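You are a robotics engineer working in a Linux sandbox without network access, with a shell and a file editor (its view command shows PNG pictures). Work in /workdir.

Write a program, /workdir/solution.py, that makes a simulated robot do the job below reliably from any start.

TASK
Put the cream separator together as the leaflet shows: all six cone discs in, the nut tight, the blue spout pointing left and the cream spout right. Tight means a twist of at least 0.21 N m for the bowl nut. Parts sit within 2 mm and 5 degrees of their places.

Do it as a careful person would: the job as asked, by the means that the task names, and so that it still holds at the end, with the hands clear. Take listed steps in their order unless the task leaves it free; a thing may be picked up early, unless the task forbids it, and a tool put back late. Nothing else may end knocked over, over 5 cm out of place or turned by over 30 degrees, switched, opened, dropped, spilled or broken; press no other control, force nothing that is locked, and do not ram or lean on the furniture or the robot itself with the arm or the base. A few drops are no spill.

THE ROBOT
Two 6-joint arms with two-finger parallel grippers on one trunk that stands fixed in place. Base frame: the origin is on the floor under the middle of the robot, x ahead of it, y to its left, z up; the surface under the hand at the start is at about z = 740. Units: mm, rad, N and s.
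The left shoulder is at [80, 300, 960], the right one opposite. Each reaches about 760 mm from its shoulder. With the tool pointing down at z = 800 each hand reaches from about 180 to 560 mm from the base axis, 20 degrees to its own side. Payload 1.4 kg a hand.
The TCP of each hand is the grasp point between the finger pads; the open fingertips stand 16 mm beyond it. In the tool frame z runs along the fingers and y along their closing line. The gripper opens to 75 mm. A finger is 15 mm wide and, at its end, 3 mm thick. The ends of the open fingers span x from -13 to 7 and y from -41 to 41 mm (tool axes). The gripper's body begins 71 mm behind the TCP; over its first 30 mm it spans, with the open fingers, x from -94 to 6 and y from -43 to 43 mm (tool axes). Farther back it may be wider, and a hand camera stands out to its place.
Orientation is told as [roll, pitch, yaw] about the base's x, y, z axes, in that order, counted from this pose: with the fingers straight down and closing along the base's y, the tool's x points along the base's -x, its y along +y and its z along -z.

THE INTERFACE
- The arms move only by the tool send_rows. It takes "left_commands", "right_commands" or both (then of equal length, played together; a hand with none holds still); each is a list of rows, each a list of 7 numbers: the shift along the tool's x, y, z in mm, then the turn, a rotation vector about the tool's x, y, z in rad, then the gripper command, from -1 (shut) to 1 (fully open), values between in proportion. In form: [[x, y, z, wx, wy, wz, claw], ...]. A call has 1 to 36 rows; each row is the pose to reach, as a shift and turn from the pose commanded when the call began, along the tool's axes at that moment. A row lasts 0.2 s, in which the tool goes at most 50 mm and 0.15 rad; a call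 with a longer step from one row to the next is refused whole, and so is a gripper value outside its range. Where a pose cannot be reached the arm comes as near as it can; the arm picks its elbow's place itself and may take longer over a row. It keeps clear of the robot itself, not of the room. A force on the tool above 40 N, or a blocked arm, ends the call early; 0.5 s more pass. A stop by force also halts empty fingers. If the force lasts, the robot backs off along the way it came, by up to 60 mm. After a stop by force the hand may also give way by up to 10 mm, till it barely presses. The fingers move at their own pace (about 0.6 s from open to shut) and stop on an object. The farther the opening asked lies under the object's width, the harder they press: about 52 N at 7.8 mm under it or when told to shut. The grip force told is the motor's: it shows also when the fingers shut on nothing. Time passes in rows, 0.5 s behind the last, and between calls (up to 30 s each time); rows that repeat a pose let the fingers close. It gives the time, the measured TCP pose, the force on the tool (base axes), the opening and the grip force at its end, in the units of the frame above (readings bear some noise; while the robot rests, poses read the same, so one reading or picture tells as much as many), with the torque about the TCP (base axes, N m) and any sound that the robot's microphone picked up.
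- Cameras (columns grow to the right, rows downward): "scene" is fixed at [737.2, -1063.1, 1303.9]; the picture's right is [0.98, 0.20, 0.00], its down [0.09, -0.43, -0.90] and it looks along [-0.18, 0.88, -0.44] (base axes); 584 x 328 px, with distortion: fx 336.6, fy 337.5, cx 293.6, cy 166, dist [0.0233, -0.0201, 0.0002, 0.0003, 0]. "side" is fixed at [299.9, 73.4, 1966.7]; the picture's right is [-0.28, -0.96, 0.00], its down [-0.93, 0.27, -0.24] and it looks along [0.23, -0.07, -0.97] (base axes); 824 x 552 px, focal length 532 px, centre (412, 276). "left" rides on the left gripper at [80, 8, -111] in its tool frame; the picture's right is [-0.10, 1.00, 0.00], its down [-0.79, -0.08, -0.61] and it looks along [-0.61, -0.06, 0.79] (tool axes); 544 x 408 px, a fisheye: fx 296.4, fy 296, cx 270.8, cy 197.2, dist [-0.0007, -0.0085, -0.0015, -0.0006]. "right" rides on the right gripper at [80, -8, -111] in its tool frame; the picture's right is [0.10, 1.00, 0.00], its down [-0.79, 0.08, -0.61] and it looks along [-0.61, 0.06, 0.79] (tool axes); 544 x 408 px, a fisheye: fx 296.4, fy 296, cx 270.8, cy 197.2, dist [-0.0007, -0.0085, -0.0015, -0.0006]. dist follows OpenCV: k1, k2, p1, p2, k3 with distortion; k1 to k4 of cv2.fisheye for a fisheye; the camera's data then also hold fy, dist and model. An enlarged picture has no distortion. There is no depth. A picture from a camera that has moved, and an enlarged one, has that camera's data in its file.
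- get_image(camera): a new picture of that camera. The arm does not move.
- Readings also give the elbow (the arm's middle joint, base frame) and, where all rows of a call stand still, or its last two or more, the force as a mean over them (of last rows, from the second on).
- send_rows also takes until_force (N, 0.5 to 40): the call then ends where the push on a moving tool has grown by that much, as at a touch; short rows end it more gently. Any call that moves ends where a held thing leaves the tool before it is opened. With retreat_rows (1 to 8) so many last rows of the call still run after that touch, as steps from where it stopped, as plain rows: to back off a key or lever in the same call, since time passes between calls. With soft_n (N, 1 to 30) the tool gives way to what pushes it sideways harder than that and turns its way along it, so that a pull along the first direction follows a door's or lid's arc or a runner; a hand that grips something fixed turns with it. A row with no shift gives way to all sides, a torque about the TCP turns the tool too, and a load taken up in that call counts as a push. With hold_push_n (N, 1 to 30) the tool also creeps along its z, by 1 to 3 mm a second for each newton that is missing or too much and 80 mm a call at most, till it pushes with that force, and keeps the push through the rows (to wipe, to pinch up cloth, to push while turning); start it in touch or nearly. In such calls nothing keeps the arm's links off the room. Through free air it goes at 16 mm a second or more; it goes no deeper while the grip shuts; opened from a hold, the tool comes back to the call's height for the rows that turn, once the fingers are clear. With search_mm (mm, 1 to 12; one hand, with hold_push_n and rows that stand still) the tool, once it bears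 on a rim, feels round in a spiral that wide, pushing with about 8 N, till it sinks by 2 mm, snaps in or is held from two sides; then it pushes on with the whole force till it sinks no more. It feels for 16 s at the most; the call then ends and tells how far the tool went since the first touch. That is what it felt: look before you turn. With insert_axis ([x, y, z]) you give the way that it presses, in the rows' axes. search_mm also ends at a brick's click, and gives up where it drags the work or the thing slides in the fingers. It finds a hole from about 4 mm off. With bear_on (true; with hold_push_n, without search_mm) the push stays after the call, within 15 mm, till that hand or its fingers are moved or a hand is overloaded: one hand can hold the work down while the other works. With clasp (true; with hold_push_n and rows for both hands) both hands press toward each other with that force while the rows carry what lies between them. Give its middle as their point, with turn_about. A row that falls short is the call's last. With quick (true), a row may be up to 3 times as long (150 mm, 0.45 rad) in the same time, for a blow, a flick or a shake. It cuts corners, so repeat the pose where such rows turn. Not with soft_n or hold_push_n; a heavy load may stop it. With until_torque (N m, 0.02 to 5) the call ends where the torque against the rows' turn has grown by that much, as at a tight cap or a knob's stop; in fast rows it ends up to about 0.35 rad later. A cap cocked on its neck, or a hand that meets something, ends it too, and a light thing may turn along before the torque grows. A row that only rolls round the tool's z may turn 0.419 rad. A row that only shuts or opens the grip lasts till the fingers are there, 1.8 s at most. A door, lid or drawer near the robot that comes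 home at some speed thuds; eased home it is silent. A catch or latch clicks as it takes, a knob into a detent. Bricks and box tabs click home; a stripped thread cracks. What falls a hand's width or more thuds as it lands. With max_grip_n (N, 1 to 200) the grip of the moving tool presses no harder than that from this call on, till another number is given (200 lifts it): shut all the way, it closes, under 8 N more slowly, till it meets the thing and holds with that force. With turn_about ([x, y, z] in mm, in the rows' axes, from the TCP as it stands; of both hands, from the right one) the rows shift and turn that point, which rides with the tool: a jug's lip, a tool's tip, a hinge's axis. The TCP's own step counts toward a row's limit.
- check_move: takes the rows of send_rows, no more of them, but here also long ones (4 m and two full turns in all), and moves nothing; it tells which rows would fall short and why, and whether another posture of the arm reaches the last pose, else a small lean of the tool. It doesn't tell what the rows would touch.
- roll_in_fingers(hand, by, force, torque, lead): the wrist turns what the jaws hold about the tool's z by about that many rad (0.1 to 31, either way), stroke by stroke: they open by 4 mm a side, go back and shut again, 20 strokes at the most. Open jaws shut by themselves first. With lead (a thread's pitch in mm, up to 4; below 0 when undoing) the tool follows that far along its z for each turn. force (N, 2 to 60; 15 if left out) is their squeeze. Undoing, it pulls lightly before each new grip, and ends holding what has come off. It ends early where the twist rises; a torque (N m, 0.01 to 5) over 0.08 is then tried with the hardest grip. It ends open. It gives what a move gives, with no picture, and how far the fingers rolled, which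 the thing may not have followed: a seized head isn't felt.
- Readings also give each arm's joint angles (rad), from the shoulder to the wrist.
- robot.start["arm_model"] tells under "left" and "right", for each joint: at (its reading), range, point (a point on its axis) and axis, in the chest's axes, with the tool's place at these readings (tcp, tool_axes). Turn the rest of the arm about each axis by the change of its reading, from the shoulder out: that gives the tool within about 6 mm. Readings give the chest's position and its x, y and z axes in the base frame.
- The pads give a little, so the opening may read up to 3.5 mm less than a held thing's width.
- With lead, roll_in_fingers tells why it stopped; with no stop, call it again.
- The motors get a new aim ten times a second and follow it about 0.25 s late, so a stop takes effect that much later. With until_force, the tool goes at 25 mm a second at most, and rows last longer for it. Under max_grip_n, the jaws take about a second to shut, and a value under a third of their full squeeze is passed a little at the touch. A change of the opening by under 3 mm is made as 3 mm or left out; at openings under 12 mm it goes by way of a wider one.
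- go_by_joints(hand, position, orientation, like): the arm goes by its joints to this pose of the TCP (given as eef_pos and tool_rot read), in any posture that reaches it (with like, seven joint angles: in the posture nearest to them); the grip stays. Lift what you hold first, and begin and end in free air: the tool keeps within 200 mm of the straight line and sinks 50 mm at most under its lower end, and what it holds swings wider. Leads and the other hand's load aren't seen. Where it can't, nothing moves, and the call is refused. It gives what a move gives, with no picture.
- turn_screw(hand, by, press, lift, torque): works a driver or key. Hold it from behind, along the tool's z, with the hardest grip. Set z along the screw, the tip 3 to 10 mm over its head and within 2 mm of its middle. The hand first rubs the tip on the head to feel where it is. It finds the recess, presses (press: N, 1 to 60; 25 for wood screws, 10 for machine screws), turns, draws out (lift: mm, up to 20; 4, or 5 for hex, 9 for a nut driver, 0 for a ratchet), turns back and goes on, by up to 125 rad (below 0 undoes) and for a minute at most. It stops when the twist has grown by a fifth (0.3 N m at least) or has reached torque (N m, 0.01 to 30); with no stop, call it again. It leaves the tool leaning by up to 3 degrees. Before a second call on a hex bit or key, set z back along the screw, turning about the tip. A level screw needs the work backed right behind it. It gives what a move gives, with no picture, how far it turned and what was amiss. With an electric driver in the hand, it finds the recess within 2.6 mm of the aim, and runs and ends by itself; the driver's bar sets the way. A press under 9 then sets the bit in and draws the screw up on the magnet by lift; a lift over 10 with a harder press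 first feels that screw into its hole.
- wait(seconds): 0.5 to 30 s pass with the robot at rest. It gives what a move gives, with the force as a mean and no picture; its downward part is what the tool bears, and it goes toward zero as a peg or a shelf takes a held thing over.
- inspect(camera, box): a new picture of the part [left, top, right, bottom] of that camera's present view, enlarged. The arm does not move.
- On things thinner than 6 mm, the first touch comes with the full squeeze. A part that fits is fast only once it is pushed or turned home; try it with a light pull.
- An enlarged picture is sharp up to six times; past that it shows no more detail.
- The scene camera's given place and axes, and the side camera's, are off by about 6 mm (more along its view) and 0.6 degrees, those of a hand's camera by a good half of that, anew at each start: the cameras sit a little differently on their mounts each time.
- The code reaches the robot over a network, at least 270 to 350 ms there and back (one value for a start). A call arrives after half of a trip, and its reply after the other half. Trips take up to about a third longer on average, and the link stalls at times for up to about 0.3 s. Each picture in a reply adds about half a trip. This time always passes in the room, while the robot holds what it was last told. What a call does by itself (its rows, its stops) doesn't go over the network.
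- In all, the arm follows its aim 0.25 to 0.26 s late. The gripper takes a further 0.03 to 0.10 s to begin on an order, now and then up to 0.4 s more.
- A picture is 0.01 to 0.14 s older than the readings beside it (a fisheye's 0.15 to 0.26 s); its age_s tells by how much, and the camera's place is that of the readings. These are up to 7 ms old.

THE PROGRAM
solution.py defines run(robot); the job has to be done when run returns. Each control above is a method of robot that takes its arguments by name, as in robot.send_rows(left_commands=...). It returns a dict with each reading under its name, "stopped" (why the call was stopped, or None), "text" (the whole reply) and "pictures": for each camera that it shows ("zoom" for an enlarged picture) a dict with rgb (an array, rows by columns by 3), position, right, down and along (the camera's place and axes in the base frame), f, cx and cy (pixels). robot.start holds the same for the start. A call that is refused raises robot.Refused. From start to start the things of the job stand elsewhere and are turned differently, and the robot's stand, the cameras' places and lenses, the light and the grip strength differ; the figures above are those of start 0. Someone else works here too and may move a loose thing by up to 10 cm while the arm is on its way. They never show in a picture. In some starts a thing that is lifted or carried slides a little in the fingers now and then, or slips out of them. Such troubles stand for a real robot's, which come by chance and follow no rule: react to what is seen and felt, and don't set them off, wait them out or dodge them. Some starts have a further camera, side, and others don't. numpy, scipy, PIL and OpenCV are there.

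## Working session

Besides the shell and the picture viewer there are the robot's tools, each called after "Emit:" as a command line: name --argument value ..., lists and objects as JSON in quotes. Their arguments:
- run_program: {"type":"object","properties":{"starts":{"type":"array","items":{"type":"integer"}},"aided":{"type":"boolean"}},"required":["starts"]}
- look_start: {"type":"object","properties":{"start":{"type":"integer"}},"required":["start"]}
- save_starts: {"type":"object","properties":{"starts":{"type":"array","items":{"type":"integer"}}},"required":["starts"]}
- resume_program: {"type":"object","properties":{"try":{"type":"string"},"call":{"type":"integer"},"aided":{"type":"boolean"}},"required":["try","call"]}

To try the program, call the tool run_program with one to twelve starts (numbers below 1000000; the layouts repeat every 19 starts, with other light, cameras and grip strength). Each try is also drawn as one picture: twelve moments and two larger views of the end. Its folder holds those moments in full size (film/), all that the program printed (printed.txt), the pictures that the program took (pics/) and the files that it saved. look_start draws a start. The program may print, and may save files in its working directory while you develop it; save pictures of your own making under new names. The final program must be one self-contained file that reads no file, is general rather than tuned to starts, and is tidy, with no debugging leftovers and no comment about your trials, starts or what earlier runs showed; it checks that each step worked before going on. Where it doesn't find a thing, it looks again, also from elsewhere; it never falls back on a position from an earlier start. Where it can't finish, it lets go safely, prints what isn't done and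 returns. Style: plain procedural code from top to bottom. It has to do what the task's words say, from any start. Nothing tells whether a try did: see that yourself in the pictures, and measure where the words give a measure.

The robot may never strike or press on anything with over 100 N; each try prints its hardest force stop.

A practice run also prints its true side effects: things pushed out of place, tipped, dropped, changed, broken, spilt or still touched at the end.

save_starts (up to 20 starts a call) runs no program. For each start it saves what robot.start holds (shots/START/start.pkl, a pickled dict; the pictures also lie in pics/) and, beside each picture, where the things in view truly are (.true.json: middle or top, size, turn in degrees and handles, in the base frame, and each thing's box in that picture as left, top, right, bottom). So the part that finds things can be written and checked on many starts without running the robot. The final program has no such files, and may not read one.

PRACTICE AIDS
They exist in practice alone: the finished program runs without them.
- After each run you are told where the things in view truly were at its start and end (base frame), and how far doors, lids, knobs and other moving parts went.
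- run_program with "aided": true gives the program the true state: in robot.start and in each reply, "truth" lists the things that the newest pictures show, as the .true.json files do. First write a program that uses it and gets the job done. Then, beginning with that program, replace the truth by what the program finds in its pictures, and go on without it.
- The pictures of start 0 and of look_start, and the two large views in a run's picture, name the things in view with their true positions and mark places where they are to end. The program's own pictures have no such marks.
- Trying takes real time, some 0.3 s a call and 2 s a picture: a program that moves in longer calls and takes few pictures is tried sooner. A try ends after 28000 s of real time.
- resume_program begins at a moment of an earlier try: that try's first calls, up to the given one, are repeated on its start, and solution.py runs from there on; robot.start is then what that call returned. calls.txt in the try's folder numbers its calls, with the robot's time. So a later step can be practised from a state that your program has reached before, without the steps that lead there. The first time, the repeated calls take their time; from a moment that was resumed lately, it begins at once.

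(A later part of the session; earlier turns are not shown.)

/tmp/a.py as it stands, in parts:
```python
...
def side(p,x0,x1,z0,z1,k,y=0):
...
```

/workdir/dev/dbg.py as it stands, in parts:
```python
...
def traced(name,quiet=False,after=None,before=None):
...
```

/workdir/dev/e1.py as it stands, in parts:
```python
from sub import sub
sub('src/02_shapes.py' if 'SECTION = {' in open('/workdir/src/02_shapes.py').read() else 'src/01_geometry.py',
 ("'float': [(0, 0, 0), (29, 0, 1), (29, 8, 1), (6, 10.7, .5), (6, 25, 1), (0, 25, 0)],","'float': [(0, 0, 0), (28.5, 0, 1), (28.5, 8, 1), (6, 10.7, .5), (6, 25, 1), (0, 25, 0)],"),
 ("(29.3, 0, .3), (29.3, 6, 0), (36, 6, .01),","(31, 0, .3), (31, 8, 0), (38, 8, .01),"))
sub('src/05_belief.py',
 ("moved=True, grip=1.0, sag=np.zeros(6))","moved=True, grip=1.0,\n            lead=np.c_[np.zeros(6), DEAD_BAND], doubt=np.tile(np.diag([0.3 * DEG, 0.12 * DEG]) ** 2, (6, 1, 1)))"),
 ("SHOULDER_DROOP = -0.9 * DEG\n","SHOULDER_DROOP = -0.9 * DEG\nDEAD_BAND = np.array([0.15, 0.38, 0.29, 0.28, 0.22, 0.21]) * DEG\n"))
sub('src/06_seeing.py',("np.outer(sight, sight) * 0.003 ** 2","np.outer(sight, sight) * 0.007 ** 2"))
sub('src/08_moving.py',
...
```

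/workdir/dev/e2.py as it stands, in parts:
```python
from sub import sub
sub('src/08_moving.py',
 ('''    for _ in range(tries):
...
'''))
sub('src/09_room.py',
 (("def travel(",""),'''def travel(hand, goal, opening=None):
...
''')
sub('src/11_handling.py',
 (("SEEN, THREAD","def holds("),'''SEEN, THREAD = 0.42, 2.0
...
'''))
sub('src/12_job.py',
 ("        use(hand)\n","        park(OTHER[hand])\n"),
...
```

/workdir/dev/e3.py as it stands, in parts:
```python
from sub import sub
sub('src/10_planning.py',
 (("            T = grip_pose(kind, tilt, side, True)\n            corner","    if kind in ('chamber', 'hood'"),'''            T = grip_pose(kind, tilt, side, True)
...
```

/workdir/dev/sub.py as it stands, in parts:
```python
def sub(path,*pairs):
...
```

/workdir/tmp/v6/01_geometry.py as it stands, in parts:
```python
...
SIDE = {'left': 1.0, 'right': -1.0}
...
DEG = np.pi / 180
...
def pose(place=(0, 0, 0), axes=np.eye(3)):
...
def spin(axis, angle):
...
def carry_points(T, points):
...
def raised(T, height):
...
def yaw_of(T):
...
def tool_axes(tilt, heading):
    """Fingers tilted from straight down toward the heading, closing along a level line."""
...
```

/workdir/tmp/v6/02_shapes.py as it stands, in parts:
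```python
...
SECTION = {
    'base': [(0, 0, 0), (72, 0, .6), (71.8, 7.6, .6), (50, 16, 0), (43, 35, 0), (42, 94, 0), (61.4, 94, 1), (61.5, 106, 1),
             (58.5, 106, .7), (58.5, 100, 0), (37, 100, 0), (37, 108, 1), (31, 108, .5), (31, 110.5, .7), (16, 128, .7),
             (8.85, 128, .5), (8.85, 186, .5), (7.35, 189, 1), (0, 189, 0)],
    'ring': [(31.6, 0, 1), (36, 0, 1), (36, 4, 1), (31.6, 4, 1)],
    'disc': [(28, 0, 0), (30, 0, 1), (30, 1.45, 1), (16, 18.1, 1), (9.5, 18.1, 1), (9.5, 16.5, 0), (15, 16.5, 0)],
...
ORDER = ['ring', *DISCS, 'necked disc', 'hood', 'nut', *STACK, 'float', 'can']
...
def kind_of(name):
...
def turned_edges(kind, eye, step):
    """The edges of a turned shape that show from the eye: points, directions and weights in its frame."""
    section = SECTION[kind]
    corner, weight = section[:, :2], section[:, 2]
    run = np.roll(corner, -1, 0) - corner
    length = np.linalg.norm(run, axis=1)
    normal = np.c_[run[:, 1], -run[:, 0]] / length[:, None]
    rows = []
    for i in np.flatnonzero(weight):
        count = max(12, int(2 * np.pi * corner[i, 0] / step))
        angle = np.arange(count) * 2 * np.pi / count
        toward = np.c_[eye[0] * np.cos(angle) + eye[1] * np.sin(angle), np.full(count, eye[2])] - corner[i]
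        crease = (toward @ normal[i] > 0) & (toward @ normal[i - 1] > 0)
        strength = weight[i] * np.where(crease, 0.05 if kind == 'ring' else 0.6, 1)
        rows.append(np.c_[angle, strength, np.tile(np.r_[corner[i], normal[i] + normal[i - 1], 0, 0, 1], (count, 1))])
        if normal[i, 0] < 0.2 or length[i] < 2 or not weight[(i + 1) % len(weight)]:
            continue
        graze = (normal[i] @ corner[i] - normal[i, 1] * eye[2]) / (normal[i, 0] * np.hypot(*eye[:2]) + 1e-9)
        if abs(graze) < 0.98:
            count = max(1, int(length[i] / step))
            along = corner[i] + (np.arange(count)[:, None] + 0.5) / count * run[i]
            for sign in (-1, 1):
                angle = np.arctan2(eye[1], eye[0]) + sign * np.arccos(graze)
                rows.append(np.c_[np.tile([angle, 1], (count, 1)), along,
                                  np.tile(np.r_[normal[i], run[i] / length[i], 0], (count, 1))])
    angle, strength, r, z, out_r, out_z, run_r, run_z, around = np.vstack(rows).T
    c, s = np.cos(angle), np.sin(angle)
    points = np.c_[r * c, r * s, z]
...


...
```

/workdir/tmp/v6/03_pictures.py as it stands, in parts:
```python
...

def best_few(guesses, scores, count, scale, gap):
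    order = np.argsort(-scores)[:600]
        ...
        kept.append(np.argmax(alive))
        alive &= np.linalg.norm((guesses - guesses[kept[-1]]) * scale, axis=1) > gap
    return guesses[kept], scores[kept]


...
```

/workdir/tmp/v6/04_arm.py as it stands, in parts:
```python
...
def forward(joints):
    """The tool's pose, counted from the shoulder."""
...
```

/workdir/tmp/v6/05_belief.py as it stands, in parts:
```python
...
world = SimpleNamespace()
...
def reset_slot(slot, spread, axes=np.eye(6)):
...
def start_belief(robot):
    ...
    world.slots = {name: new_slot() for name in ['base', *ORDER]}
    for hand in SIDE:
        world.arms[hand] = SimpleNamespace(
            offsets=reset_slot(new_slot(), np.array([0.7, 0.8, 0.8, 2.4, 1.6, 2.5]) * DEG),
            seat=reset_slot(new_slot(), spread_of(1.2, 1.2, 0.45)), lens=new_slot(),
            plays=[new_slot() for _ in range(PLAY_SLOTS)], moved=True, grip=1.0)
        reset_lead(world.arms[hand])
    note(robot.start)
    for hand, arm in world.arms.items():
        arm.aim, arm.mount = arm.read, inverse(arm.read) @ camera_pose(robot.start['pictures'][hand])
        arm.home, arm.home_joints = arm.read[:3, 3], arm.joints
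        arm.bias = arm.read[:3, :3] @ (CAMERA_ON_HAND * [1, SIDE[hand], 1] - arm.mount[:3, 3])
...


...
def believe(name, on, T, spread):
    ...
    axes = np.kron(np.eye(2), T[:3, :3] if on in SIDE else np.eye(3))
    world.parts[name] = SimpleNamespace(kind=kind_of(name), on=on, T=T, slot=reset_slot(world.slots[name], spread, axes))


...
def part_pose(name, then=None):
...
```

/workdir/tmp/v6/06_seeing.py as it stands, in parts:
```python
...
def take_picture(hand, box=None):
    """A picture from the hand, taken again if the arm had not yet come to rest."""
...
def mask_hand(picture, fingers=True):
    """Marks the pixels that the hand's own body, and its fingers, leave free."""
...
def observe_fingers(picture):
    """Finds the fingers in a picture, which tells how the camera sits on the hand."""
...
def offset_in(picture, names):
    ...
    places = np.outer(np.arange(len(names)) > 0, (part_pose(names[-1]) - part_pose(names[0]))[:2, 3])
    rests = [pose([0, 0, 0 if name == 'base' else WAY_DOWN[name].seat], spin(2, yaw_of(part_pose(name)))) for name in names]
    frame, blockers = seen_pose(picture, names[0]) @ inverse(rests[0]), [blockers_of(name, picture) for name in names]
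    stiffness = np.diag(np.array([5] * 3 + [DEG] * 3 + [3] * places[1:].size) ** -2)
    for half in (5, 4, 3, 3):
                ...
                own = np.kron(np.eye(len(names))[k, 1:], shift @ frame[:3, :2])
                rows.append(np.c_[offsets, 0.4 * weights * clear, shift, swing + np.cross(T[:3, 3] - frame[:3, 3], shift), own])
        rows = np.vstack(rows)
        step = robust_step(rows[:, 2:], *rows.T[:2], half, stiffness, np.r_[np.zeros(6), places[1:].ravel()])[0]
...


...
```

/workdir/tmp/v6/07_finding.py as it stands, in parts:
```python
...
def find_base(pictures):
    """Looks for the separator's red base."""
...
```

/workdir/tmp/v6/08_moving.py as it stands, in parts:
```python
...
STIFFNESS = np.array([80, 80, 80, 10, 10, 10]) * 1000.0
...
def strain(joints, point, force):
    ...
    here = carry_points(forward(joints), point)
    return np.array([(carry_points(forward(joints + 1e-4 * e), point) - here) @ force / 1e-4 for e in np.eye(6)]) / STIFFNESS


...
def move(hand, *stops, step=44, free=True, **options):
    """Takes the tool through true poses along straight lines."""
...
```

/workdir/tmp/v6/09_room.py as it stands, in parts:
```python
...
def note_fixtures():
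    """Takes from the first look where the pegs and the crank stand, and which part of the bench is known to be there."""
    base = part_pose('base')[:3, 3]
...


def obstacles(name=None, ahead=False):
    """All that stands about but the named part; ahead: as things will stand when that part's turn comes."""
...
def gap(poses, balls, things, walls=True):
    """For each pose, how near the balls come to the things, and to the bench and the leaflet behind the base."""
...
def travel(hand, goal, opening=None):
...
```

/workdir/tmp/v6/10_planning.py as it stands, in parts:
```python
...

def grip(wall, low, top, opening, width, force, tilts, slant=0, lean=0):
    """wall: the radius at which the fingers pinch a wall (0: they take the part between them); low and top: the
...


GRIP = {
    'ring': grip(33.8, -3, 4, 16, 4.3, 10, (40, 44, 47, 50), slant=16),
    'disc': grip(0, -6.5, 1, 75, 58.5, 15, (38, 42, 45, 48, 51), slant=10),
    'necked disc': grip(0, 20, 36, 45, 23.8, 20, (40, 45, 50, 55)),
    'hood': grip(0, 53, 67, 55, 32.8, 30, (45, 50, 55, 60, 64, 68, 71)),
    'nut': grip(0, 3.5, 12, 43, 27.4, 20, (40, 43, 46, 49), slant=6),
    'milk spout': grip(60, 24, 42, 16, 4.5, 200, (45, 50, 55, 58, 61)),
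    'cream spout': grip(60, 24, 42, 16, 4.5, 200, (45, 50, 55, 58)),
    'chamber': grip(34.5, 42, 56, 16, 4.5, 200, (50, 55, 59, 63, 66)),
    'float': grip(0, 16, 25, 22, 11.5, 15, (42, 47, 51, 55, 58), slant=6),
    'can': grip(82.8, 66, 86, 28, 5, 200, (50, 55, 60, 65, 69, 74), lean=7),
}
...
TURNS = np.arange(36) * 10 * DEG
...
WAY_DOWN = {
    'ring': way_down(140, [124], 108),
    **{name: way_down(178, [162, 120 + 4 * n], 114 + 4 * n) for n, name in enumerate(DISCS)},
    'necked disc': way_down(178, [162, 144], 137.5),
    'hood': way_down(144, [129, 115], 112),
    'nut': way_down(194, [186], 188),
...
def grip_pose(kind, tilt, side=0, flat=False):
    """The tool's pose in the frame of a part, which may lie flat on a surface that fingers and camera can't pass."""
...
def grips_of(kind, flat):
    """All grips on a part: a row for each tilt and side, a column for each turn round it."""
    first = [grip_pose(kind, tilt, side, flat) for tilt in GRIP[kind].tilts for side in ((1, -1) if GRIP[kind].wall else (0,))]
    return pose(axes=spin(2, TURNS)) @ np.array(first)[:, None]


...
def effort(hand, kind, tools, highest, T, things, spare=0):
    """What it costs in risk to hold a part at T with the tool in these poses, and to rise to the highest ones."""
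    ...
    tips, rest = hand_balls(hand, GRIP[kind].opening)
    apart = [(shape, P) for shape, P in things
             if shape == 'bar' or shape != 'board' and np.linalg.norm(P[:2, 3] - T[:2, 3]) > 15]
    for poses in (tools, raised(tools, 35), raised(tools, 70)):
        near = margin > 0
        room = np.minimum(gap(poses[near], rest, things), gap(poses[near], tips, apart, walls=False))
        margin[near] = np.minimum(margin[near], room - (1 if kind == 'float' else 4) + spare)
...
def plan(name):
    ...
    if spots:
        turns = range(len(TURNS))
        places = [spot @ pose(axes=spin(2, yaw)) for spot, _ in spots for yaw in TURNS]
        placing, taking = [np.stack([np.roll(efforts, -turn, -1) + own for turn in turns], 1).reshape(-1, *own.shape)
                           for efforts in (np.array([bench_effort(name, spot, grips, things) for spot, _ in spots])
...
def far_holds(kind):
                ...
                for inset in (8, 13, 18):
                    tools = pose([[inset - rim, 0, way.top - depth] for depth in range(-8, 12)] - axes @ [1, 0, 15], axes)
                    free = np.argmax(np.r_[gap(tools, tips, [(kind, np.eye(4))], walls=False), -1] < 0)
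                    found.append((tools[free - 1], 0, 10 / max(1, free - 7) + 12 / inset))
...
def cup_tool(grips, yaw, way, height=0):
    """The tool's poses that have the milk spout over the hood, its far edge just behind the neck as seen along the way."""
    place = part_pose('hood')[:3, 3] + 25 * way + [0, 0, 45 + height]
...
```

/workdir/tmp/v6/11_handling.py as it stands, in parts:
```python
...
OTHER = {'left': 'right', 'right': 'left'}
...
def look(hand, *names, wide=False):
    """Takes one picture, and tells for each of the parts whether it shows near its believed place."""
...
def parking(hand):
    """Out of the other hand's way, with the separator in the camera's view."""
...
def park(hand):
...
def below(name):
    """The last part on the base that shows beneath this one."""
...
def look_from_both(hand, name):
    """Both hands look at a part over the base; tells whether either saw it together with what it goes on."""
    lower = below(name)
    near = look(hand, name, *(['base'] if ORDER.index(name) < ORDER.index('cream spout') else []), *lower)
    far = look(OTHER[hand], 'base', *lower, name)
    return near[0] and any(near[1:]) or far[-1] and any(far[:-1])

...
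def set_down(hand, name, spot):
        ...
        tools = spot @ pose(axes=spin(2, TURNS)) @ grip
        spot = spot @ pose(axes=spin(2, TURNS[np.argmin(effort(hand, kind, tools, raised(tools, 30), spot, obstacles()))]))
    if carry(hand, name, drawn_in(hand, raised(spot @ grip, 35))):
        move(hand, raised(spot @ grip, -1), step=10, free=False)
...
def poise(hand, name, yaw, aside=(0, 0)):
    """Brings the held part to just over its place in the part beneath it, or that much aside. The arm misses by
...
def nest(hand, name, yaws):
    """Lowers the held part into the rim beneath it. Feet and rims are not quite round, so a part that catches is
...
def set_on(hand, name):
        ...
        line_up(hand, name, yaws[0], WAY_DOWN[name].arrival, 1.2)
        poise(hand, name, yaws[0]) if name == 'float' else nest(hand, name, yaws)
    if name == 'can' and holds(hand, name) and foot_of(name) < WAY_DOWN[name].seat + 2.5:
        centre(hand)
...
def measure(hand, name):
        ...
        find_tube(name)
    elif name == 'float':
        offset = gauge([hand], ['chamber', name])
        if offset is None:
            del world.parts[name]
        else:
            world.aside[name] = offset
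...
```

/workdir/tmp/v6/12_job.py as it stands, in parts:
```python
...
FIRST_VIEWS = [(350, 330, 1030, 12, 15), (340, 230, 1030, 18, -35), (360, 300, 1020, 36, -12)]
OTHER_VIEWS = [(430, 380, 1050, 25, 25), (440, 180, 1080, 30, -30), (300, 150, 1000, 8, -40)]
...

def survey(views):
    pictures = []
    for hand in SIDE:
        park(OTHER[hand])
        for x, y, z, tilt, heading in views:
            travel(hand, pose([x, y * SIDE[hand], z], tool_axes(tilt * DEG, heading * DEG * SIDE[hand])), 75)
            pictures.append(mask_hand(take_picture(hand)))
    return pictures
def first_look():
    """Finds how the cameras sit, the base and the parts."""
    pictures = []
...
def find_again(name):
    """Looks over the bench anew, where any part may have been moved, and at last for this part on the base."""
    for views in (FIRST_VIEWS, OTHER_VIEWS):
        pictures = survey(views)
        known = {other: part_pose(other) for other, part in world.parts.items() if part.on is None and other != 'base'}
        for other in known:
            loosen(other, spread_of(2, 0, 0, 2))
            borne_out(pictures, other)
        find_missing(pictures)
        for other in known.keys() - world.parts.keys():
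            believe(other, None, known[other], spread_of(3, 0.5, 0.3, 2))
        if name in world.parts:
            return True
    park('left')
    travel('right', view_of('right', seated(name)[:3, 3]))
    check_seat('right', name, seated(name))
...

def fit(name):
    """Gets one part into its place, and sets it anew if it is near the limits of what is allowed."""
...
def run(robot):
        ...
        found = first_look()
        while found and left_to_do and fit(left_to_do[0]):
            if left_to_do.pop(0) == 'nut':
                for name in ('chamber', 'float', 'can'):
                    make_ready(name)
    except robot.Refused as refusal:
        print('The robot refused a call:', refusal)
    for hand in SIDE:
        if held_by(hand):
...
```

```bash
cd /workdir && cat dev/res.py; cat dev/full.py; cat dev/mk.sh; ls runs/049_start142; tail -5 runs/049_start142/printed.txt
```

```text
import sys,glob,re,os
for d in sorted(glob.glob('/workdir/runs/%s_*'%sys.argv[1])):
    L=open(d+'/trace.txt').read().split('\n'); P=open(d+'/printed.txt').read().strip().split('\n')
    takes={}
    for l in L:
        m=re.search(r'> (take|draw_near|put_aside|find_again|set_down) (?:left |right )?([a-z]+(?: \d)?)',l)
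        if m: takes.setdefault(m[2],[]).append(m[1][0] if m[1]!='find_again' else 'F')
    odd=' '.join('%s:%s'%(k,''.join(v)) for k,v in takes.items() if len(v)>1)
    st=[l for l in L if 'STACK' in l]
    print(os.path.basename(d)[9:],'L%d'%(int(d.split('start')[-1])%19),'|',odd,'| strokes',sum('stroke' in l for l in L),'stops',sum('STOPPED' in l and 'torque' not in l for l in L),'|',' / '.join(p[:70] for p in P[-4:] if p),'|',re.sub(r'\s+',' ',st[-1].split('STACK')[1]) if st else '')
# ---- tracing of the whole job
DBG.save=True
def _pl(r,name):
    if r is not None:
        G=upright(part_pose(name))@r.grip; say('PLAN',name,r.hand,'tilt %.0f head %.0f cost %.1f'%(np.arccos(-G[2,2])/DEG,np.arctan2(G[1,2],G[0,2])/DEG,r.cost),'spot',None if r.spot is None else short(r.spot),'slack %.0f'%joints_for(r.hand,G)[1])
    else: say('PLAN',name,'NONE')
watched('plan',_pl)
watched('set_grip',lambda r,h,o,f=200: o==0 and tell(h,'gripped'))
watched('lower',lambda r,h,n,y,z: tell(h,'lowered %s to %.0f is %.1f off %s lean %.1f'%(r,z,foot_of(n),part_pose(n)[:2,3]-on_axis(foot_of(n))[:2,3],lean_of(part_pose(n))/DEG)))
_follow=follow
def follow(hand,path,forces=None,opening=None,free=False,**o):
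    r=_follow(hand,path,forces,opening,free,**o)
    if forces is not None: tell(hand,('stroke' if o else 'wiggled')+' %s'%r)
    return r
def _si(r,h,n,T):
    say('SITS',n,'%.2f'%miss(n),*((local_pose(n)[:3,3],'lean %.1f yaw %.1f'%(lean_of(local_pose(n))/DEG,yaw_of(local_pose(n))/DEG)) if n in world.parts else ()))
    if DBG.truth: say('TRUTH',' | '.join('%s %s z%.0f t%s%s'%(k,T[:2,3],T[2,3],t['tilt'],' y%s'%t['yaw'] if 'spout' in k or k=='nut' else '') for k,T,t in true_things(DBG.truth) if np.linalg.norm(T[:2,3]-part_pose('base')[:2,3])<25 and (k==kind_of(n) or k in('hood','nut','necked disc') or ORDER.index(n)>10>1 and k not in('disc','ring'))),'axis',on_axis(WAY_DOWN[n].seat)[:3,3])
    if ORDER.index(n)>10: say('STACK',*[local_pose(o)[:2,3] for o in ORDER[10:] if o in world.parts and world.parts[o].on=='base'])
watched('check_seat',_si)
def _held(tag,n):
    T=inverse(part_pose('base'))@part_pose(n); say(tag,n,T[:3,3],'axis',T[:2,2]/DEG,*(['yaw %.1f'%(yaw_of(T)/DEG)] if n in POINTING else []))
watched('line_up',lambda r,h,n,*a:_held('lined',n))
_let_go=let_go
def let_go(h,n): _held('LETGO',n); _let_go(h,n)
watched('plan_drawing',lambda r,n,d:say('DRAW',n,short(r),*(() if r is None else ('tilt %.0f'%(np.arccos(-r.grip[2,2])/DEG),'from',part_pose(n)[:3,3]))))
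def _ti(r):
    if DBG.truth: say('TRUTH',[t for t in DBG.truth if 'nut' in t['name']])
watched('tighten',_ti)
watched('ring_shows',lambda r,h:say('RING',r))
watched('dip',lambda r,h,T:_held('dip',held_by(h)))
watched('poise',lambda r,h,n,*a:(_held('poised',n),say('opening',opening_for(n))))
watched('sink',lambda r,h,d:_held('sunk %.0f'%d,held_by(h)))
watched('turn_spout',lambda r,n,v:DBG.quiet or say('TURNED',n,v.argmax()*2,'%.2f %.2f'%(v.max(),v[0])))
def _ro(r,h,g,o):
    poses=np.array([T for a,b in zip([tool_pose(h)]+r,r) for T in between(a,b,15,0.1)]); n=held_by(h); balls=np.vstack(hand_balls(h,o)+((part_balls(kind_of(n),local_pose(n)),) if n else ()))
    g=gap(poses,balls,obstacles()); m=reach_margin(h,poses).min()
    if g.min()<10 or m<0: say('route',h[0],[tuple(T[:3,3].round().astype(int).tolist()) for T in r],'gap %.0f (ends %.0f %.0f) reach %.1f'%(g.min(),g[0],g[-1],m))
watched('route',_ro)
for n in ('take','set_on','set_down','tighten','find_again','draw_near','make_ready','put_aside','cup_near'): traced(n)
traced('first_look',quiet=True,after=lambda r:say('missing',[n for n in ORDER if n not in world.parts]))
traced('find_missing',quiet=True)
traced('fit',before=lambda n:(checkpoint(n+' clock %.0f'%DBG.clock)))
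_run=run
def run(robot):
    t0=time.strftime('%H:%M'); _run(Counted(robot)); say('END clock',DBG.clock); print('calls',DBG.calls,'clock',DBG.clock,'wall',t0,time.strftime('%H:%M'))
_pin=pin
def pin(n,h):
    a=local_pose(n); _pin(n,h)
    if world.parts[n].on=='base' and ORDER.index(n)>9: say('PIN',n,a[:3,3]-[0,0,h],a[:2,2]/DEG,'>',local_pose(n)[:2,3])
traced('find_tube',after=lambda r,n:say('TUBE',world.tube_seen))
_run2=run
def run(robot):
    _run2(robot)
    import resource; say('PEAK',resource.getrusage(0).ru_maxrss//1024)
    say('FINAL',*['%s %s'%(o,local_pose(o)[:2,3]) for o in ORDER[10:] if o in world.parts and world.parts[o].on=='base'])
watched('gauge',lambda r,h,ns:say('gauge',*[x[0] for x in h],ns[-1],None if r is None else np.round(r,2).tolist()))
traced('centre')
#!/bin/bash
cd /workdir
cat src/[0-9]*.py dev/dbg.py "$@" > solution.py
calls.txt
film
film.png
pics
printed.txt
see_001.jpg
see_002.jpg
see_003.jpg
see_004.jpg
see_005.jpg
see_006.jpg
see_007.jpg
see_008.jpg
see_009.jpg
see_010.jpg
see_011.jpg
see_012.jpg
see_013.jpg
see_014.jpg
see_015.jpg
see_016.jpg
see_017.jpg
see_018.jpg
see_019.jpg
see_020.jpg
see_021.jpg
see_022.jpg
see_023.jpg
see_024.jpg
see_025.jpg
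see_026.jpg
see_027.jpg
see_028.jpg
see_029.jpg
see_030.jpg
see_031.jpg
see_032.jpg
see_033.jpg
see_034.jpg
see_035.jpg
see_036.jpg
see_037.jpg
see_038.jpg
see_039.jpg
see_040.jpg
see_041.jpg
see_042.jpg
see_043.jpg
see_044.jpg
see_045.jpg
see_046.jpg
see_047.jpg
see_048.jpg
see_049.jpg
see_050.jpg
see_051.jpg
see_052.jpg
see_053.jpg
see_054.jpg
see_055.jpg
see_056.jpg
see_057.jpg
see_058.jpg
see_059.jpg
see_060.jpg
see_061.jpg
see_062.jpg
see_063.jpg
see_064.jpg
see_065.jpg
see_066.jpg
see_067.jpg
see_068.jpg
see_069.jpg
see_070.jpg
see_071.jpg
see_072.jpg
see_073.jpg
see_074.jpg
see_075.jpg
see_076.jpg
see_077.jpg
see_078.jpg
see_079.jpg
see_080.jpg
see_081.jpg
see_082.jpg
see_083.jpg
see_084.jpg
see_085.jpg
see_086.jpg
see_087.jpg
see_088.jpg
see_089.jpg
see_090.jpg
see_091.jpg
see_092.jpg
see_093.jpg
see_094.jpg
see_095.jpg
see_096.jpg
see_097.jpg
see_098.jpg
see_099.jpg
see_100.jpg
see_101.jpg
see_102.jpg
see_103.jpg
see_104.jpg
see_105.jpg
see_106.jpg
see_107.jpg
see_108.jpg
see_109.jpg
see_110.jpg
see_111.jpg
see_112.jpg
see_113.jpg
see_114.jpg
see_115.jpg
see_116.jpg
see_117.jpg
see_118.jpg
see_119.jpg
see_120.jpg
see_121.jpg
see_122.jpg
see_123.jpg
see_124.jpg
see_125.jpg
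see_126.jpg
see_127.jpg
see_128.jpg
see_129.jpg
see_130.jpg
see_131.jpg
see_132.jpg
see_133.jpg
see_134.jpg
see_135.jpg
see_136.jpg
see_137.jpg
see_138.jpg
see_139.jpg
see_140.jpg
see_141.jpg
see_142.jpg
see_143.jpg
see_144.jpg
see_145.jpg
see_146.jpg
see_147.jpg
see_148.jpg
see_149.jpg
see_150.jpg
see_151.jpg
see_152.jpg
see_153.jpg
see_154.jpg
see_155.jpg
see_156.jpg
see_157.jpg
see_158.jpg
see_159.jpg
see_160.jpg
see_161.jpg
see_162.jpg
see_163.jpg
see_164.jpg
see_165.jpg
see_166.jpg
see_167.jpg
see_168.jpg
see_169.jpg
see_170.jpg
see_171.jpg
see_172.jpg
see_173.jpg
see_174.jpg
see_175.jpg
see_176.jpg
see_177.jpg
see_178.jpg
see_179.jpg
see_180.jpg
see_181.jpg
see_182.jpg
see_183.jpg
see_184.jpg
see_185.jpg
see_186.jpg
see_187.jpg
see_188.jpg
see_189.jpg
see_190.jpg
see_191.jpg
see_192.jpg
see_193.jpg
see_194.jpg
see_195.jpg
see_196.jpg
see_197.jpg
see_198.jpg
see_199.jpg
see_200.jpg
see_201.jpg
see_202.jpg
see_203.jpg
see_204.jpg
see_205.jpg
see_206.jpg
see_207.jpg
see_208.jpg
see_209.jpg
see_210.jpg
see_211.jpg
see_212.jpg
see_213.jpg
see_214.jpg
see_215.jpg
see_216.jpg
see_217.jpg
see_218.jpg
see_219.jpg
see_220.jpg
see_221.jpg
see_222.jpg
see_223.jpg
see_224.jpg
see_225.jpg
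see_226.jpg
see_227.jpg
see_228.jpg
see_229.jpg
see_230.jpg
see_231.jpg
see_232.jpg
see_233.jpg
see_234.jpg
see_235.jpg
see_236.jpg
see_237.jpg
see_238.jpg
see_239.jpg
see_240.jpg
see_241.jpg
see_242.jpg
see_243.jpg
see_244.jpg
see_245.jpg
see_246.jpg
see_247.jpg
see_248.jpg
see_249.jpg
see_250.jpg
see_251.jpg
see_252.jpg
see_253.jpg
see_254.jpg
see_255.jpg
see_256.jpg
see_257.jpg
see_258.jpg
see_259.jpg
see_260.jpg
see_261.jpg
see_262.jpg
see_263.jpg
see_264.jpg
see_265.jpg
see_266.jpg
see_267.jpg
see_268.jpg
see_269.jpg
see_270.jpg
see_271.jpg
see_272.jpg
see_273.jpg
see_274.jpg
see_275.jpg
see_276.jpg
see_277.jpg
see_278.jpg
see_279.jpg
see_280.jpg
see_281.jpg
see_282.jpg
see_283.jpg
see_284.jpg
see_285.jpg
see_286.jpg
see_287.jpg
see_288.jpg
see_289.jpg
see_290.jpg
see_291.jpg
see_292.jpg
see_293.jpg
see_294.jpg
see_295.jpg
see_296.jpg
see_297.jpg
see_298.jpg
see_299.jpg
see_300.jpg
see_301.jpg
see_302.jpg
see_303.jpg
see_304.jpg
see_305.jpg
see_306.jpg
see_307.jpg
see_308.jpg
see_309.jpg
see_310.jpg
see_311.jpg
see_312.jpg
see_313.jpg
see_314.jpg
see_315.jpg
see_316.jpg
see_317.jpg
see_318.jpg
see_319.jpg
see_320.jpg
see_321.jpg
see_322.jpg
see_323.jpg
see_324.jpg
see_325.jpg
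see_326.jpg
see_327.jpg
see_328.jpg
see_329.jpg
see_330.jpg
see_331.jpg
see_332.jpg
see_333.jpg
see_334.jpg
see_335.jpg
see_336.jpg
see_337.jpg
see_338.jpg
see_339.jpg
see_340.jpg
see_341.jpg
see_342.jpg
see_343.jpg
see_344.jpg
see_345.jpg
see_346.jpg
see_347.jpg
see_348.jpg
see_349.jpg
see_350.jpg
see_351.jpg
see_352.jpg
see_353.jpg
see_354.jpg
see_355.jpg
see_356.jpg
see_357.jpg
see_358.jpg
see_359.jpg
see_360.jpg
see_361.jpg
see_362.jpg
see_363.jpg
see_364.jpg
see_365.jpg
see_366.jpg
see_367.jpg
see_368.jpg
see_369.jpg
see_370.jpg
see_371.jpg
see_372.jpg
see_373.jpg
see_374.jpg
see_375.jpg
see_376.jpg
see_377.jpg
see_378.jpg
see_379.jpg
see_380.jpg
see_381.jpg
see_382.jpg
see_383.jpg
see_384.jpg
see_385.jpg
see_386.jpg
see_387.jpg
see_388.jpg
see_389.jpg
see_390.jpg
see_391.jpg
see_392.jpg
see_393.jpg
see_394.jpg
see_395.jpg
see_396.jpg
see_397.jpg
see_398.jpg
see_399.jpg
see_400.jpg
see_401.jpg
see_402.jpg
see_403.jpg
see_404.jpg
see_405.jpg
see_406.jpg
see_407.jpg
see_408.jpg
see_409.jpg
see_410.jpg
see_411.jpg
see_412.jpg
see_413.jpg
see_414.jpg
see_415.jpg
see_416.jpg
see_417.jpg
see_418.jpg
see_419.jpg
see_420.jpg
see_421.jpg
see_422.jpg
see_423.jpg
see_424.jpg
see_425.jpg
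see_426.jpg
see_427.jpg
see_428.jpg
see_429.jpg
see_430.jpg
see_431.jpg
see_432.jpg
see_433.jpg
see_434.jpg
see_435.jpg
see_436.jpg
see_437.jpg
see_438.jpg
see_439.jpg
see_440.jpg
see_441.jpg
see_442.jpg
see_443.jpg
see_444.jpg
see_445.jpg
see_446.jpg
see_447.jpg
see_448.jpg
see_449.jpg
see_450.jpg
see_451.jpg
see_452.jpg
see_453.jpg
see_454.jpg
see_455.jpg
see_456.jpg
see_457.jpg
see_458.jpg
see_459.jpg
see_460.jpg
see_461.jpg
see_462.jpg
see_463.jpg
see_464.jpg
see_465.jpg
see_466.jpg
see_467.jpg
see_468.jpg
see_469.jpg
see_470.jpg
see_471.jpg
see_472.jpg
see_473.jpg
see_474.jpg
see_475.jpg
see_476.jpg
see_477.jpg
see_478.jpg
see_479.jpg
see_480.jpg
see_481.jpg
see_482.jpg
see_483.jpg
see_484.jpg
see_485.jpg
see_486.jpg
see_487.jpg
see_488.jpg
see_489.jpg
see_490.jpg
see_491.jpg
see_492.jpg
see_493.jpg
see_494.jpg
see_495.jpg
see_496.jpg
see_497.jpg
see_498.jpg
see_499.jpg
see_500.jpg
see_501.jpg
see_502.jpg
see_503.jpg
see_504.jpg
see_505.jpg
see_506.jpg
see_507.jpg
see_508.jpg
see_509.jpg
see_510.jpg
see_511.jpg
see_512.jpg
see_513.jpg
see_514.jpg
see_515.jpg
see_516.jpg
see_517.jpg
see_518.jpg
see_519.jpg
see_520.jpg
see_521.jpg
see_522.jpg
see_523.jpg
see_524.jpg
see_525.jpg
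see_526.jpg
see_527.jpg
see_528.jpg
see_529.jpg
see_530.jpg
see_531.jpg
see_532.jpg
see_533.jpg
see_534.jpg
see_535.jpg
see_536.jpg
see_537.jpg
see_538.jpg
see_539.jpg
see_540.jpg
see_541.jpg
see_542.jpg
see_543.jpg
see_544.jpg
see_545.jpg
see_546.jpg
see_547.jpg
see_548.jpg
see_549.jpg
see_550.jpg
see_551.jpg
see_552.jpg
see_553.jpg
see_554.jpg
see_555.jpg
see_556.jpg
see_557.jpg
see_558.jpg
see_559.jpg
see_560.jpg
see_561.jpg
see_562.jpg
see_563.jpg
see_564.jpg
see_565.jpg
see_566.jpg
see_567.jpg
see_568.jpg
solution.py
trace.txt
world_016.pkl
world_044.pkl
world_072.pkl
world_098.pkl
world_123.pkl
world_149.pkl
world_181.pkl
world_208.pkl
world_236.pkl
world_285.pkl
world_455.pkl
world_510.pkl
world_543.pkl
world_607.pkl
world_643.pkl
The hood has left the fingers.
The separator is put together.
calls 699 clock 1734.1 wall 08:59 09:22
```

```bash
cd /workdir/dev && cat sub.py && cat > /tmp/e.py <<'EOF'
from sub import sub
sub('src/02_shapes.py',
("""    'base': [(0, 0, 0), (72, 0, .6), (71.8, 7.6, .6), (50, 16, 0), (43, 35, 0), (42, 94, 0), (61.4, 94, 1), (61.5, 106, 1),
             (58.5, 106, .7), (58.5, 100, 0), (37, 100, 0), (37, 108, 1), (31, 108, .5), (31, 110.5, .7), (16, 128, .7),
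             (8.85, 128, .5), (8.85, 186, .5), (7.35, 189, 1), (0, 189, 0)],
""","""    'base': [(0, 0, 0), (72, 0, .6), (71.8, 7.6, .6), (50, 16, 0), (43, 35, 0), (42, 94, 0), (61.4, 94, 1),
             (61.5, 106, 1), (58.5, 106, .7), (58.5, 100, 0), (37, 100, 0), (37, 108, 1), (31, 108, .5),
             (31, 110.5, .7), (16, 128, .7), (8.85, 128, .5), (8.85, 186, .5), (7.35, 189, 1), (0, 189, 0)],
"""))
sub('src/05_belief.py',
("""    world.parts[name] = SimpleNamespace(kind=kind_of(name), on=on, T=T, slot=reset_slot(world.slots[name], spread, axes))
""","""    slot = reset_slot(world.slots[name], spread, axes)
    world.parts[name] = SimpleNamespace(kind=kind_of(name), on=on, T=T, slot=slot)
"""))
sub('src/06_seeing.py',
("""    rests = [pose([0, 0, 0 if name == 'base' else WAY_DOWN[name].seat], spin(2, yaw_of(part_pose(name)))) for name in names]
""","""    rests = [pose([0, 0, 0 if name == 'base' else WAY_DOWN[name].seat], spin(2, yaw_of(part_pose(name))))
             for name in names]
"""),
("""                rows.append(np.c_[offsets, 0.4 * weights * clear, shift, swing + np.cross(T[:3, 3] - frame[:3, 3], shift), own])
""","""                swing = swing + np.cross(T[:3, 3] - frame[:3, 3], shift)
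                rows.append(np.c_[offsets, 0.4 * weights * clear, shift, swing, own])
"""))
sub('src/08_moving.py',
("""    return np.array([(carry_points(forward(joints + 1e-4 * e), point) - here) @ force / 1e-4 for e in np.eye(6)]) / STIFFNESS
""","""    levers = np.array([carry_points(forward(joints + 1e-4 * e), point) - here for e in np.eye(6)]) / 1e-4
    return levers @ force / STIFFNESS
"""))
sub('src/09_room.py',
('''"""Takes from the first look where the pegs and the crank stand, and which part of the bench is known to be there."""''',
 '''"""Takes from the first look where the pegs and the crank stand, and how far the bench is known to extend."""'''))
sub('src/10_planning.py',
("def grip(wall, low,","def way_to_grip(wall, low,"),
("""    'ring': grip(""","""    'ring': way_to_grip("""),
("""    'disc': grip(""","""    'disc': way_to_grip("""),
("""    'necked disc': grip(""","""    'necked disc': way_to_grip("""),
("""    'hood': grip(""","""    'hood': way_to_grip("""),
("""    'nut': grip(""","""    'nut': way_to_grip("""),
("""    'milk spout': grip(""","""    'milk spout': way_to_grip("""),
("""    'cream spout': grip(""","""    'cream spout': way_to_grip("""),
("""    'chamber': grip(""","""    'chamber': way_to_grip("""),
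("""    'float': grip(""","""    'float': way_to_grip("""),
("""    'can': grip(""","""    'can': way_to_grip("""),
("""    first = [grip_pose(kind, tilt, side, flat) for tilt in GRIP[kind].tilts for side in ((1, -1) if GRIP[kind].wall else (0,))]
""","""    sides = (1, -1) if GRIP[kind].wall else (0,)
    first = [grip_pose(kind, tilt, side, flat) for tilt in GRIP[kind].tilts for side in sides]
"""),
("""    apart = [(shape, P) for shape, P in things
             if shape""","""    others = [(shape, P) for shape, P in things
              if shape"""),
("gap(poses[near], tips, apart, walls=False)","gap(poses[near], tips, others, walls=False)"),
("""                    tools = pose([[inset - rim, 0, way.top - depth] for depth in range(-8, 12)] - axes @ [1, 0, 15], axes)
""","""                    places = np.array([[inset - rim, 0, way.top - depth] for depth in range(-8, 12)])
                    tools = pose(places - axes @ [1, 0, 15], axes)
"""),
('''"""The tool's poses that have the milk spout over the hood, its far edge just behind the neck as seen along the way."""''',
 '''"""The tool's poses that have the milk spout over the hood, ready to catch its neck when drawn along the way."""'''))
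sub('src/11_handling.py',
("""        spot = spot @ pose(axes=spin(2, TURNS[np.argmin(effort(hand, kind, tools, raised(tools, 30), spot, obstacles()))]))
""","""        costs = effort(hand, kind, tools, raised(tools, 30), spot, obstacles())
        spot = spot @ pose(axes=spin(2, TURNS[costs.argmin()]))
"""),
("""        poise(hand, name, yaws[0]) if name == 'float' else nest(hand, name, yaws)
""","""        if name == 'float':
            poise(hand, name, yaws[0])
        else:
            nest(hand, name, yaws)
"""))
sub('src/12_job.py',
("""def survey(views):
    pictures = []
    for hand in SIDE:
        park(OTHER[hand])
        for x, y, z, tilt, heading in views:
            travel(hand, pose([x, y * SIDE[hand], z], tool_axes(tilt * DEG, heading * DEG * SIDE[hand])), 75)
""","""def lookout(hand, x, y, z, tilt, heading):
    return pose([x, y * SIDE[hand], z], tool_axes(tilt * DEG, heading * DEG * SIDE[hand]))


def survey(views):
    pictures = []
    for hand in SIDE:
        park(OTHER[hand])
        for view in views:
            travel(hand, lookout(hand, *view), 75)
"""),
('''    """Finds how the cameras sit, the base and the parts."""''','''    """Finds how the cameras sit, the base and the parts; False if the base shows from nowhere."""'''),
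("""    for hand in SIDE:
        for x, y, z, tilt, heading in FIRST_VIEWS:
            move(hand, pose([x, y * SIDE[hand], z], tool_axes(tilt * DEG, heading * DEG * SIDE[hand])))
            pictures.append(take_picture(hand))
        observe_fingers(pictures[-3])
        move(hand, parking(hand))
    pictures = [mask_hand(picture) for picture in pictures]
    if not find_base(pictures):
        return False
""","""    for views in (FIRST_VIEWS, OTHER_VIEWS):
        for hand in SIDE:
            for view in views:
                move(hand, lookout(hand, *view))
                pictures.append(take_picture(hand))
            observe_fingers(pictures[-len(views)])
            move(hand, parking(hand))
        pictures = [mask_hand(picture) for picture in pictures]
        if find_base(pictures):
            break
    else:
        return False
"""))
EOF
PYTHONPATH=. python /tmp/e.py; cd ..; awk 'length>120{print FILENAME":"FNR": "length}' src/*.py
cat src/[0-9]*.py > tmp/all.py; python - <<'EOF'
import ast,re,collections
s=open('/workdir/tmp/all.py').read(); t=ast.parse(s)
defs=[]
for n in t.body:
    if isinstance(n,ast.FunctionDef): defs.append(n.name)
    elif isinstance(n,ast.Assign):
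        for x in ast.walk(ast.Tuple(n.targets)):
            if isinstance(x,ast.Name): defs.append(x.id)
    elif isinstance(n,(ast.Import,ast.ImportFrom)): defs+= [a.asname or a.name for a in n.names]
loads=collections.Counter(x.id for x in ast.walk(t) if isinstance(x,ast.Name) and isinstance(x.ctx,ast.Load))
print('unused',[d for d in defs if not loads[d]])
print('dups',[d for d,c in collections.Counter(defs).items() if c>1])
funcs={n.name for n in t.body if isinstance(n,ast.FunctionDef)}
for n in t.body:
    if isinstance(n,ast.FunctionDef):
        st={x.id for x in ast.walk(n) if isinstance(x,ast.Name) and isinstance(x.ctx,ast.Store)}|{a.arg for x in ast.walk(n) if isinstance(x,ast.arguments) for a in x.args+x.kwonlyargs}
        ld={x.id for x in ast.walk(n) if isinstance(x,ast.Name) and isinstance(x.ctx,ast.Load)}
        if st-ld-{'_'}: print(n.name,'unused local',st-ld-{'_'})
        if st&funcs: print(n.name,'shadows',st&funcs)
EOF
```

```text
def sub(path,*pairs):
    path='/workdir/'+path; s=open(path).read()
    for a,b in pairs:
        if isinstance(a,tuple): i=s.index(a[0]); a=s[i:s.index(a[1],i+1)] if a[1] else s[i:]
        assert s.count(a)==1,(path,s.count(a),a)
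        s=s.replace(a,b)
    open(path,'w').write(s)
unused []
dups ['SECTION']
turned_edges shadows {'run'}
best_few shadows {'gap'}
observe_solid shadows {'fit'}
observe shadows {'fit'}
observe_fingers shadows {'fit'}
plan shadows {'turn'}
shows shadows {'fit'}
look_from_both shadows {'lower'}
```

```bash
cd /workdir/dev && cat > /tmp/e.py <<'EOF'
from sub import sub
sub('src/02_shapes.py',
("""    run = np.roll(corner, -1, 0) - corner
    length = np.linalg.norm(run, axis=1)
    normal = np.c_[run[:, 1], -run[:, 0]] / length[:, None]
""","""    side = np.roll(corner, -1, 0) - corner
    length = np.linalg.norm(side, axis=1)
    normal = np.c_[side[:, 1], -side[:, 0]] / length[:, None]
"""),
("/ count * run[i]","/ count * side[i]"),("normal[i], run[i] / length[i]","normal[i], side[i] / length[i]"))
sub('src/03_pictures.py',("count, scale, gap):","count, scale, spacing):"),("axis=1) > gap","axis=1) > spacing"))
sub('src/10_planning.py',
("""        turns = range(len(TURNS))
""","""        steps = range(len(TURNS))
"""),("np.roll(efforts, -turn, -1) + own for turn in turns","np.roll(efforts, -k, -1) + own for k in steps"))
sub('src/11_handling.py',
("""    lower = below(name)
    near = look(hand, name, *(['base'] if ORDER.index(name) < ORDER.index('cream spout') else []), *lower)
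    far = look(OTHER[hand], 'base', *lower, name)
""","""    beneath = below(name)
    near = look(hand, name, *(['base'] if ORDER.index(name) < ORDER.index('cream spout') else []), *beneath)
    far = look(OTHER[hand], 'base', *beneath, name)
"""))
sub('src/12_job.py',("def fit(name):","def install(name):"),("and fit(left_to_do[0])","and install(left_to_do[0])"),
("""            if left_to_do.pop(0) == 'nut':
""","""            if left_to_do.pop(0) == 'nut':
                # The last parts are brought within reach before the spouts' tubes stand in the way.
"""),
("""    except robot.Refused as refusal:
        print('The robot refused a call:', refusal)
""","""    except Exception as trouble:
        print('Cannot go on:', repr(trouble))
"""))
sub('dev/full.py',("traced('fit',","traced('install',"))
EOF
PYTHONPATH=. python /tmp/e.py; cd ..; grep -n "fit(" dev/dbg.py | head; cat src/[0-9]*.py > solution.py; python -c "import solution; print('ok')"; wc solution.py; tail -45 solution.py; grep -n "open(\|pickle\|import " solution.py
```

```text
ok
  2108  13232 101863 solution.py
        if name not in world.parts and not find_again(name) or miss(name) < 0.45:
            return None
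        if name in POINTING and world.parts[name].on is None:
            find_tube(name)
        step = plan(name)
        if step is None:
            if world.parts[name].on == 'base' or not draw_near(name):
                return None
        elif step.spot is None:
            return step
        elif take(step.hand, name, step.grip):
            set_down(step.hand, name, step.spot)
    return None


def install(name):
    """Gets one part into its place, and sets it anew if it is near the limits of what is allowed."""
    for attempt in range(7):
        step = make_ready(name)
        if step and take(step.hand, name, step.grip) and set_on(step.hand, name):
            check_seat(step.hand, name, part_pose(name))
        if not step or miss(name) < min(1, GOOD_ENOUGH.get(name, 0.45) + 0.07 * attempt):
            break
    return np.isfinite(miss(name)) and (name != 'nut' or tighten())


def run(robot):
    start_belief(robot)
    left_to_do = list(ORDER)
    try:
        found = first_look()
        while found and left_to_do and install(left_to_do[0]):
            if left_to_do.pop(0) == 'nut':
                # The last parts are brought within reach before the spouts' tubes stand in the way.
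                for name in ('chamber', 'float', 'can'):
                    make_ready(name)
    except Exception as trouble:
        print('Cannot go on:', repr(trouble))
    for hand in SIDE:
        if held_by(hand):
            put_aside(hand, held_by(hand))
        if 'base' in world.parts:
            park(hand)
    amiss = [name for name in ORDER if name in left_to_do or miss(name) > 1]
    print('Not done: ' + ', '.join(amiss) if amiss else 'The separator is put together.')
2:from itertools import product
3:from types import SimpleNamespace
5:import cv2
6:import numpy as np
7:from scipy.ndimage import gaussian_filter1d
8:from scipy.spatial.transform import Rotation
```

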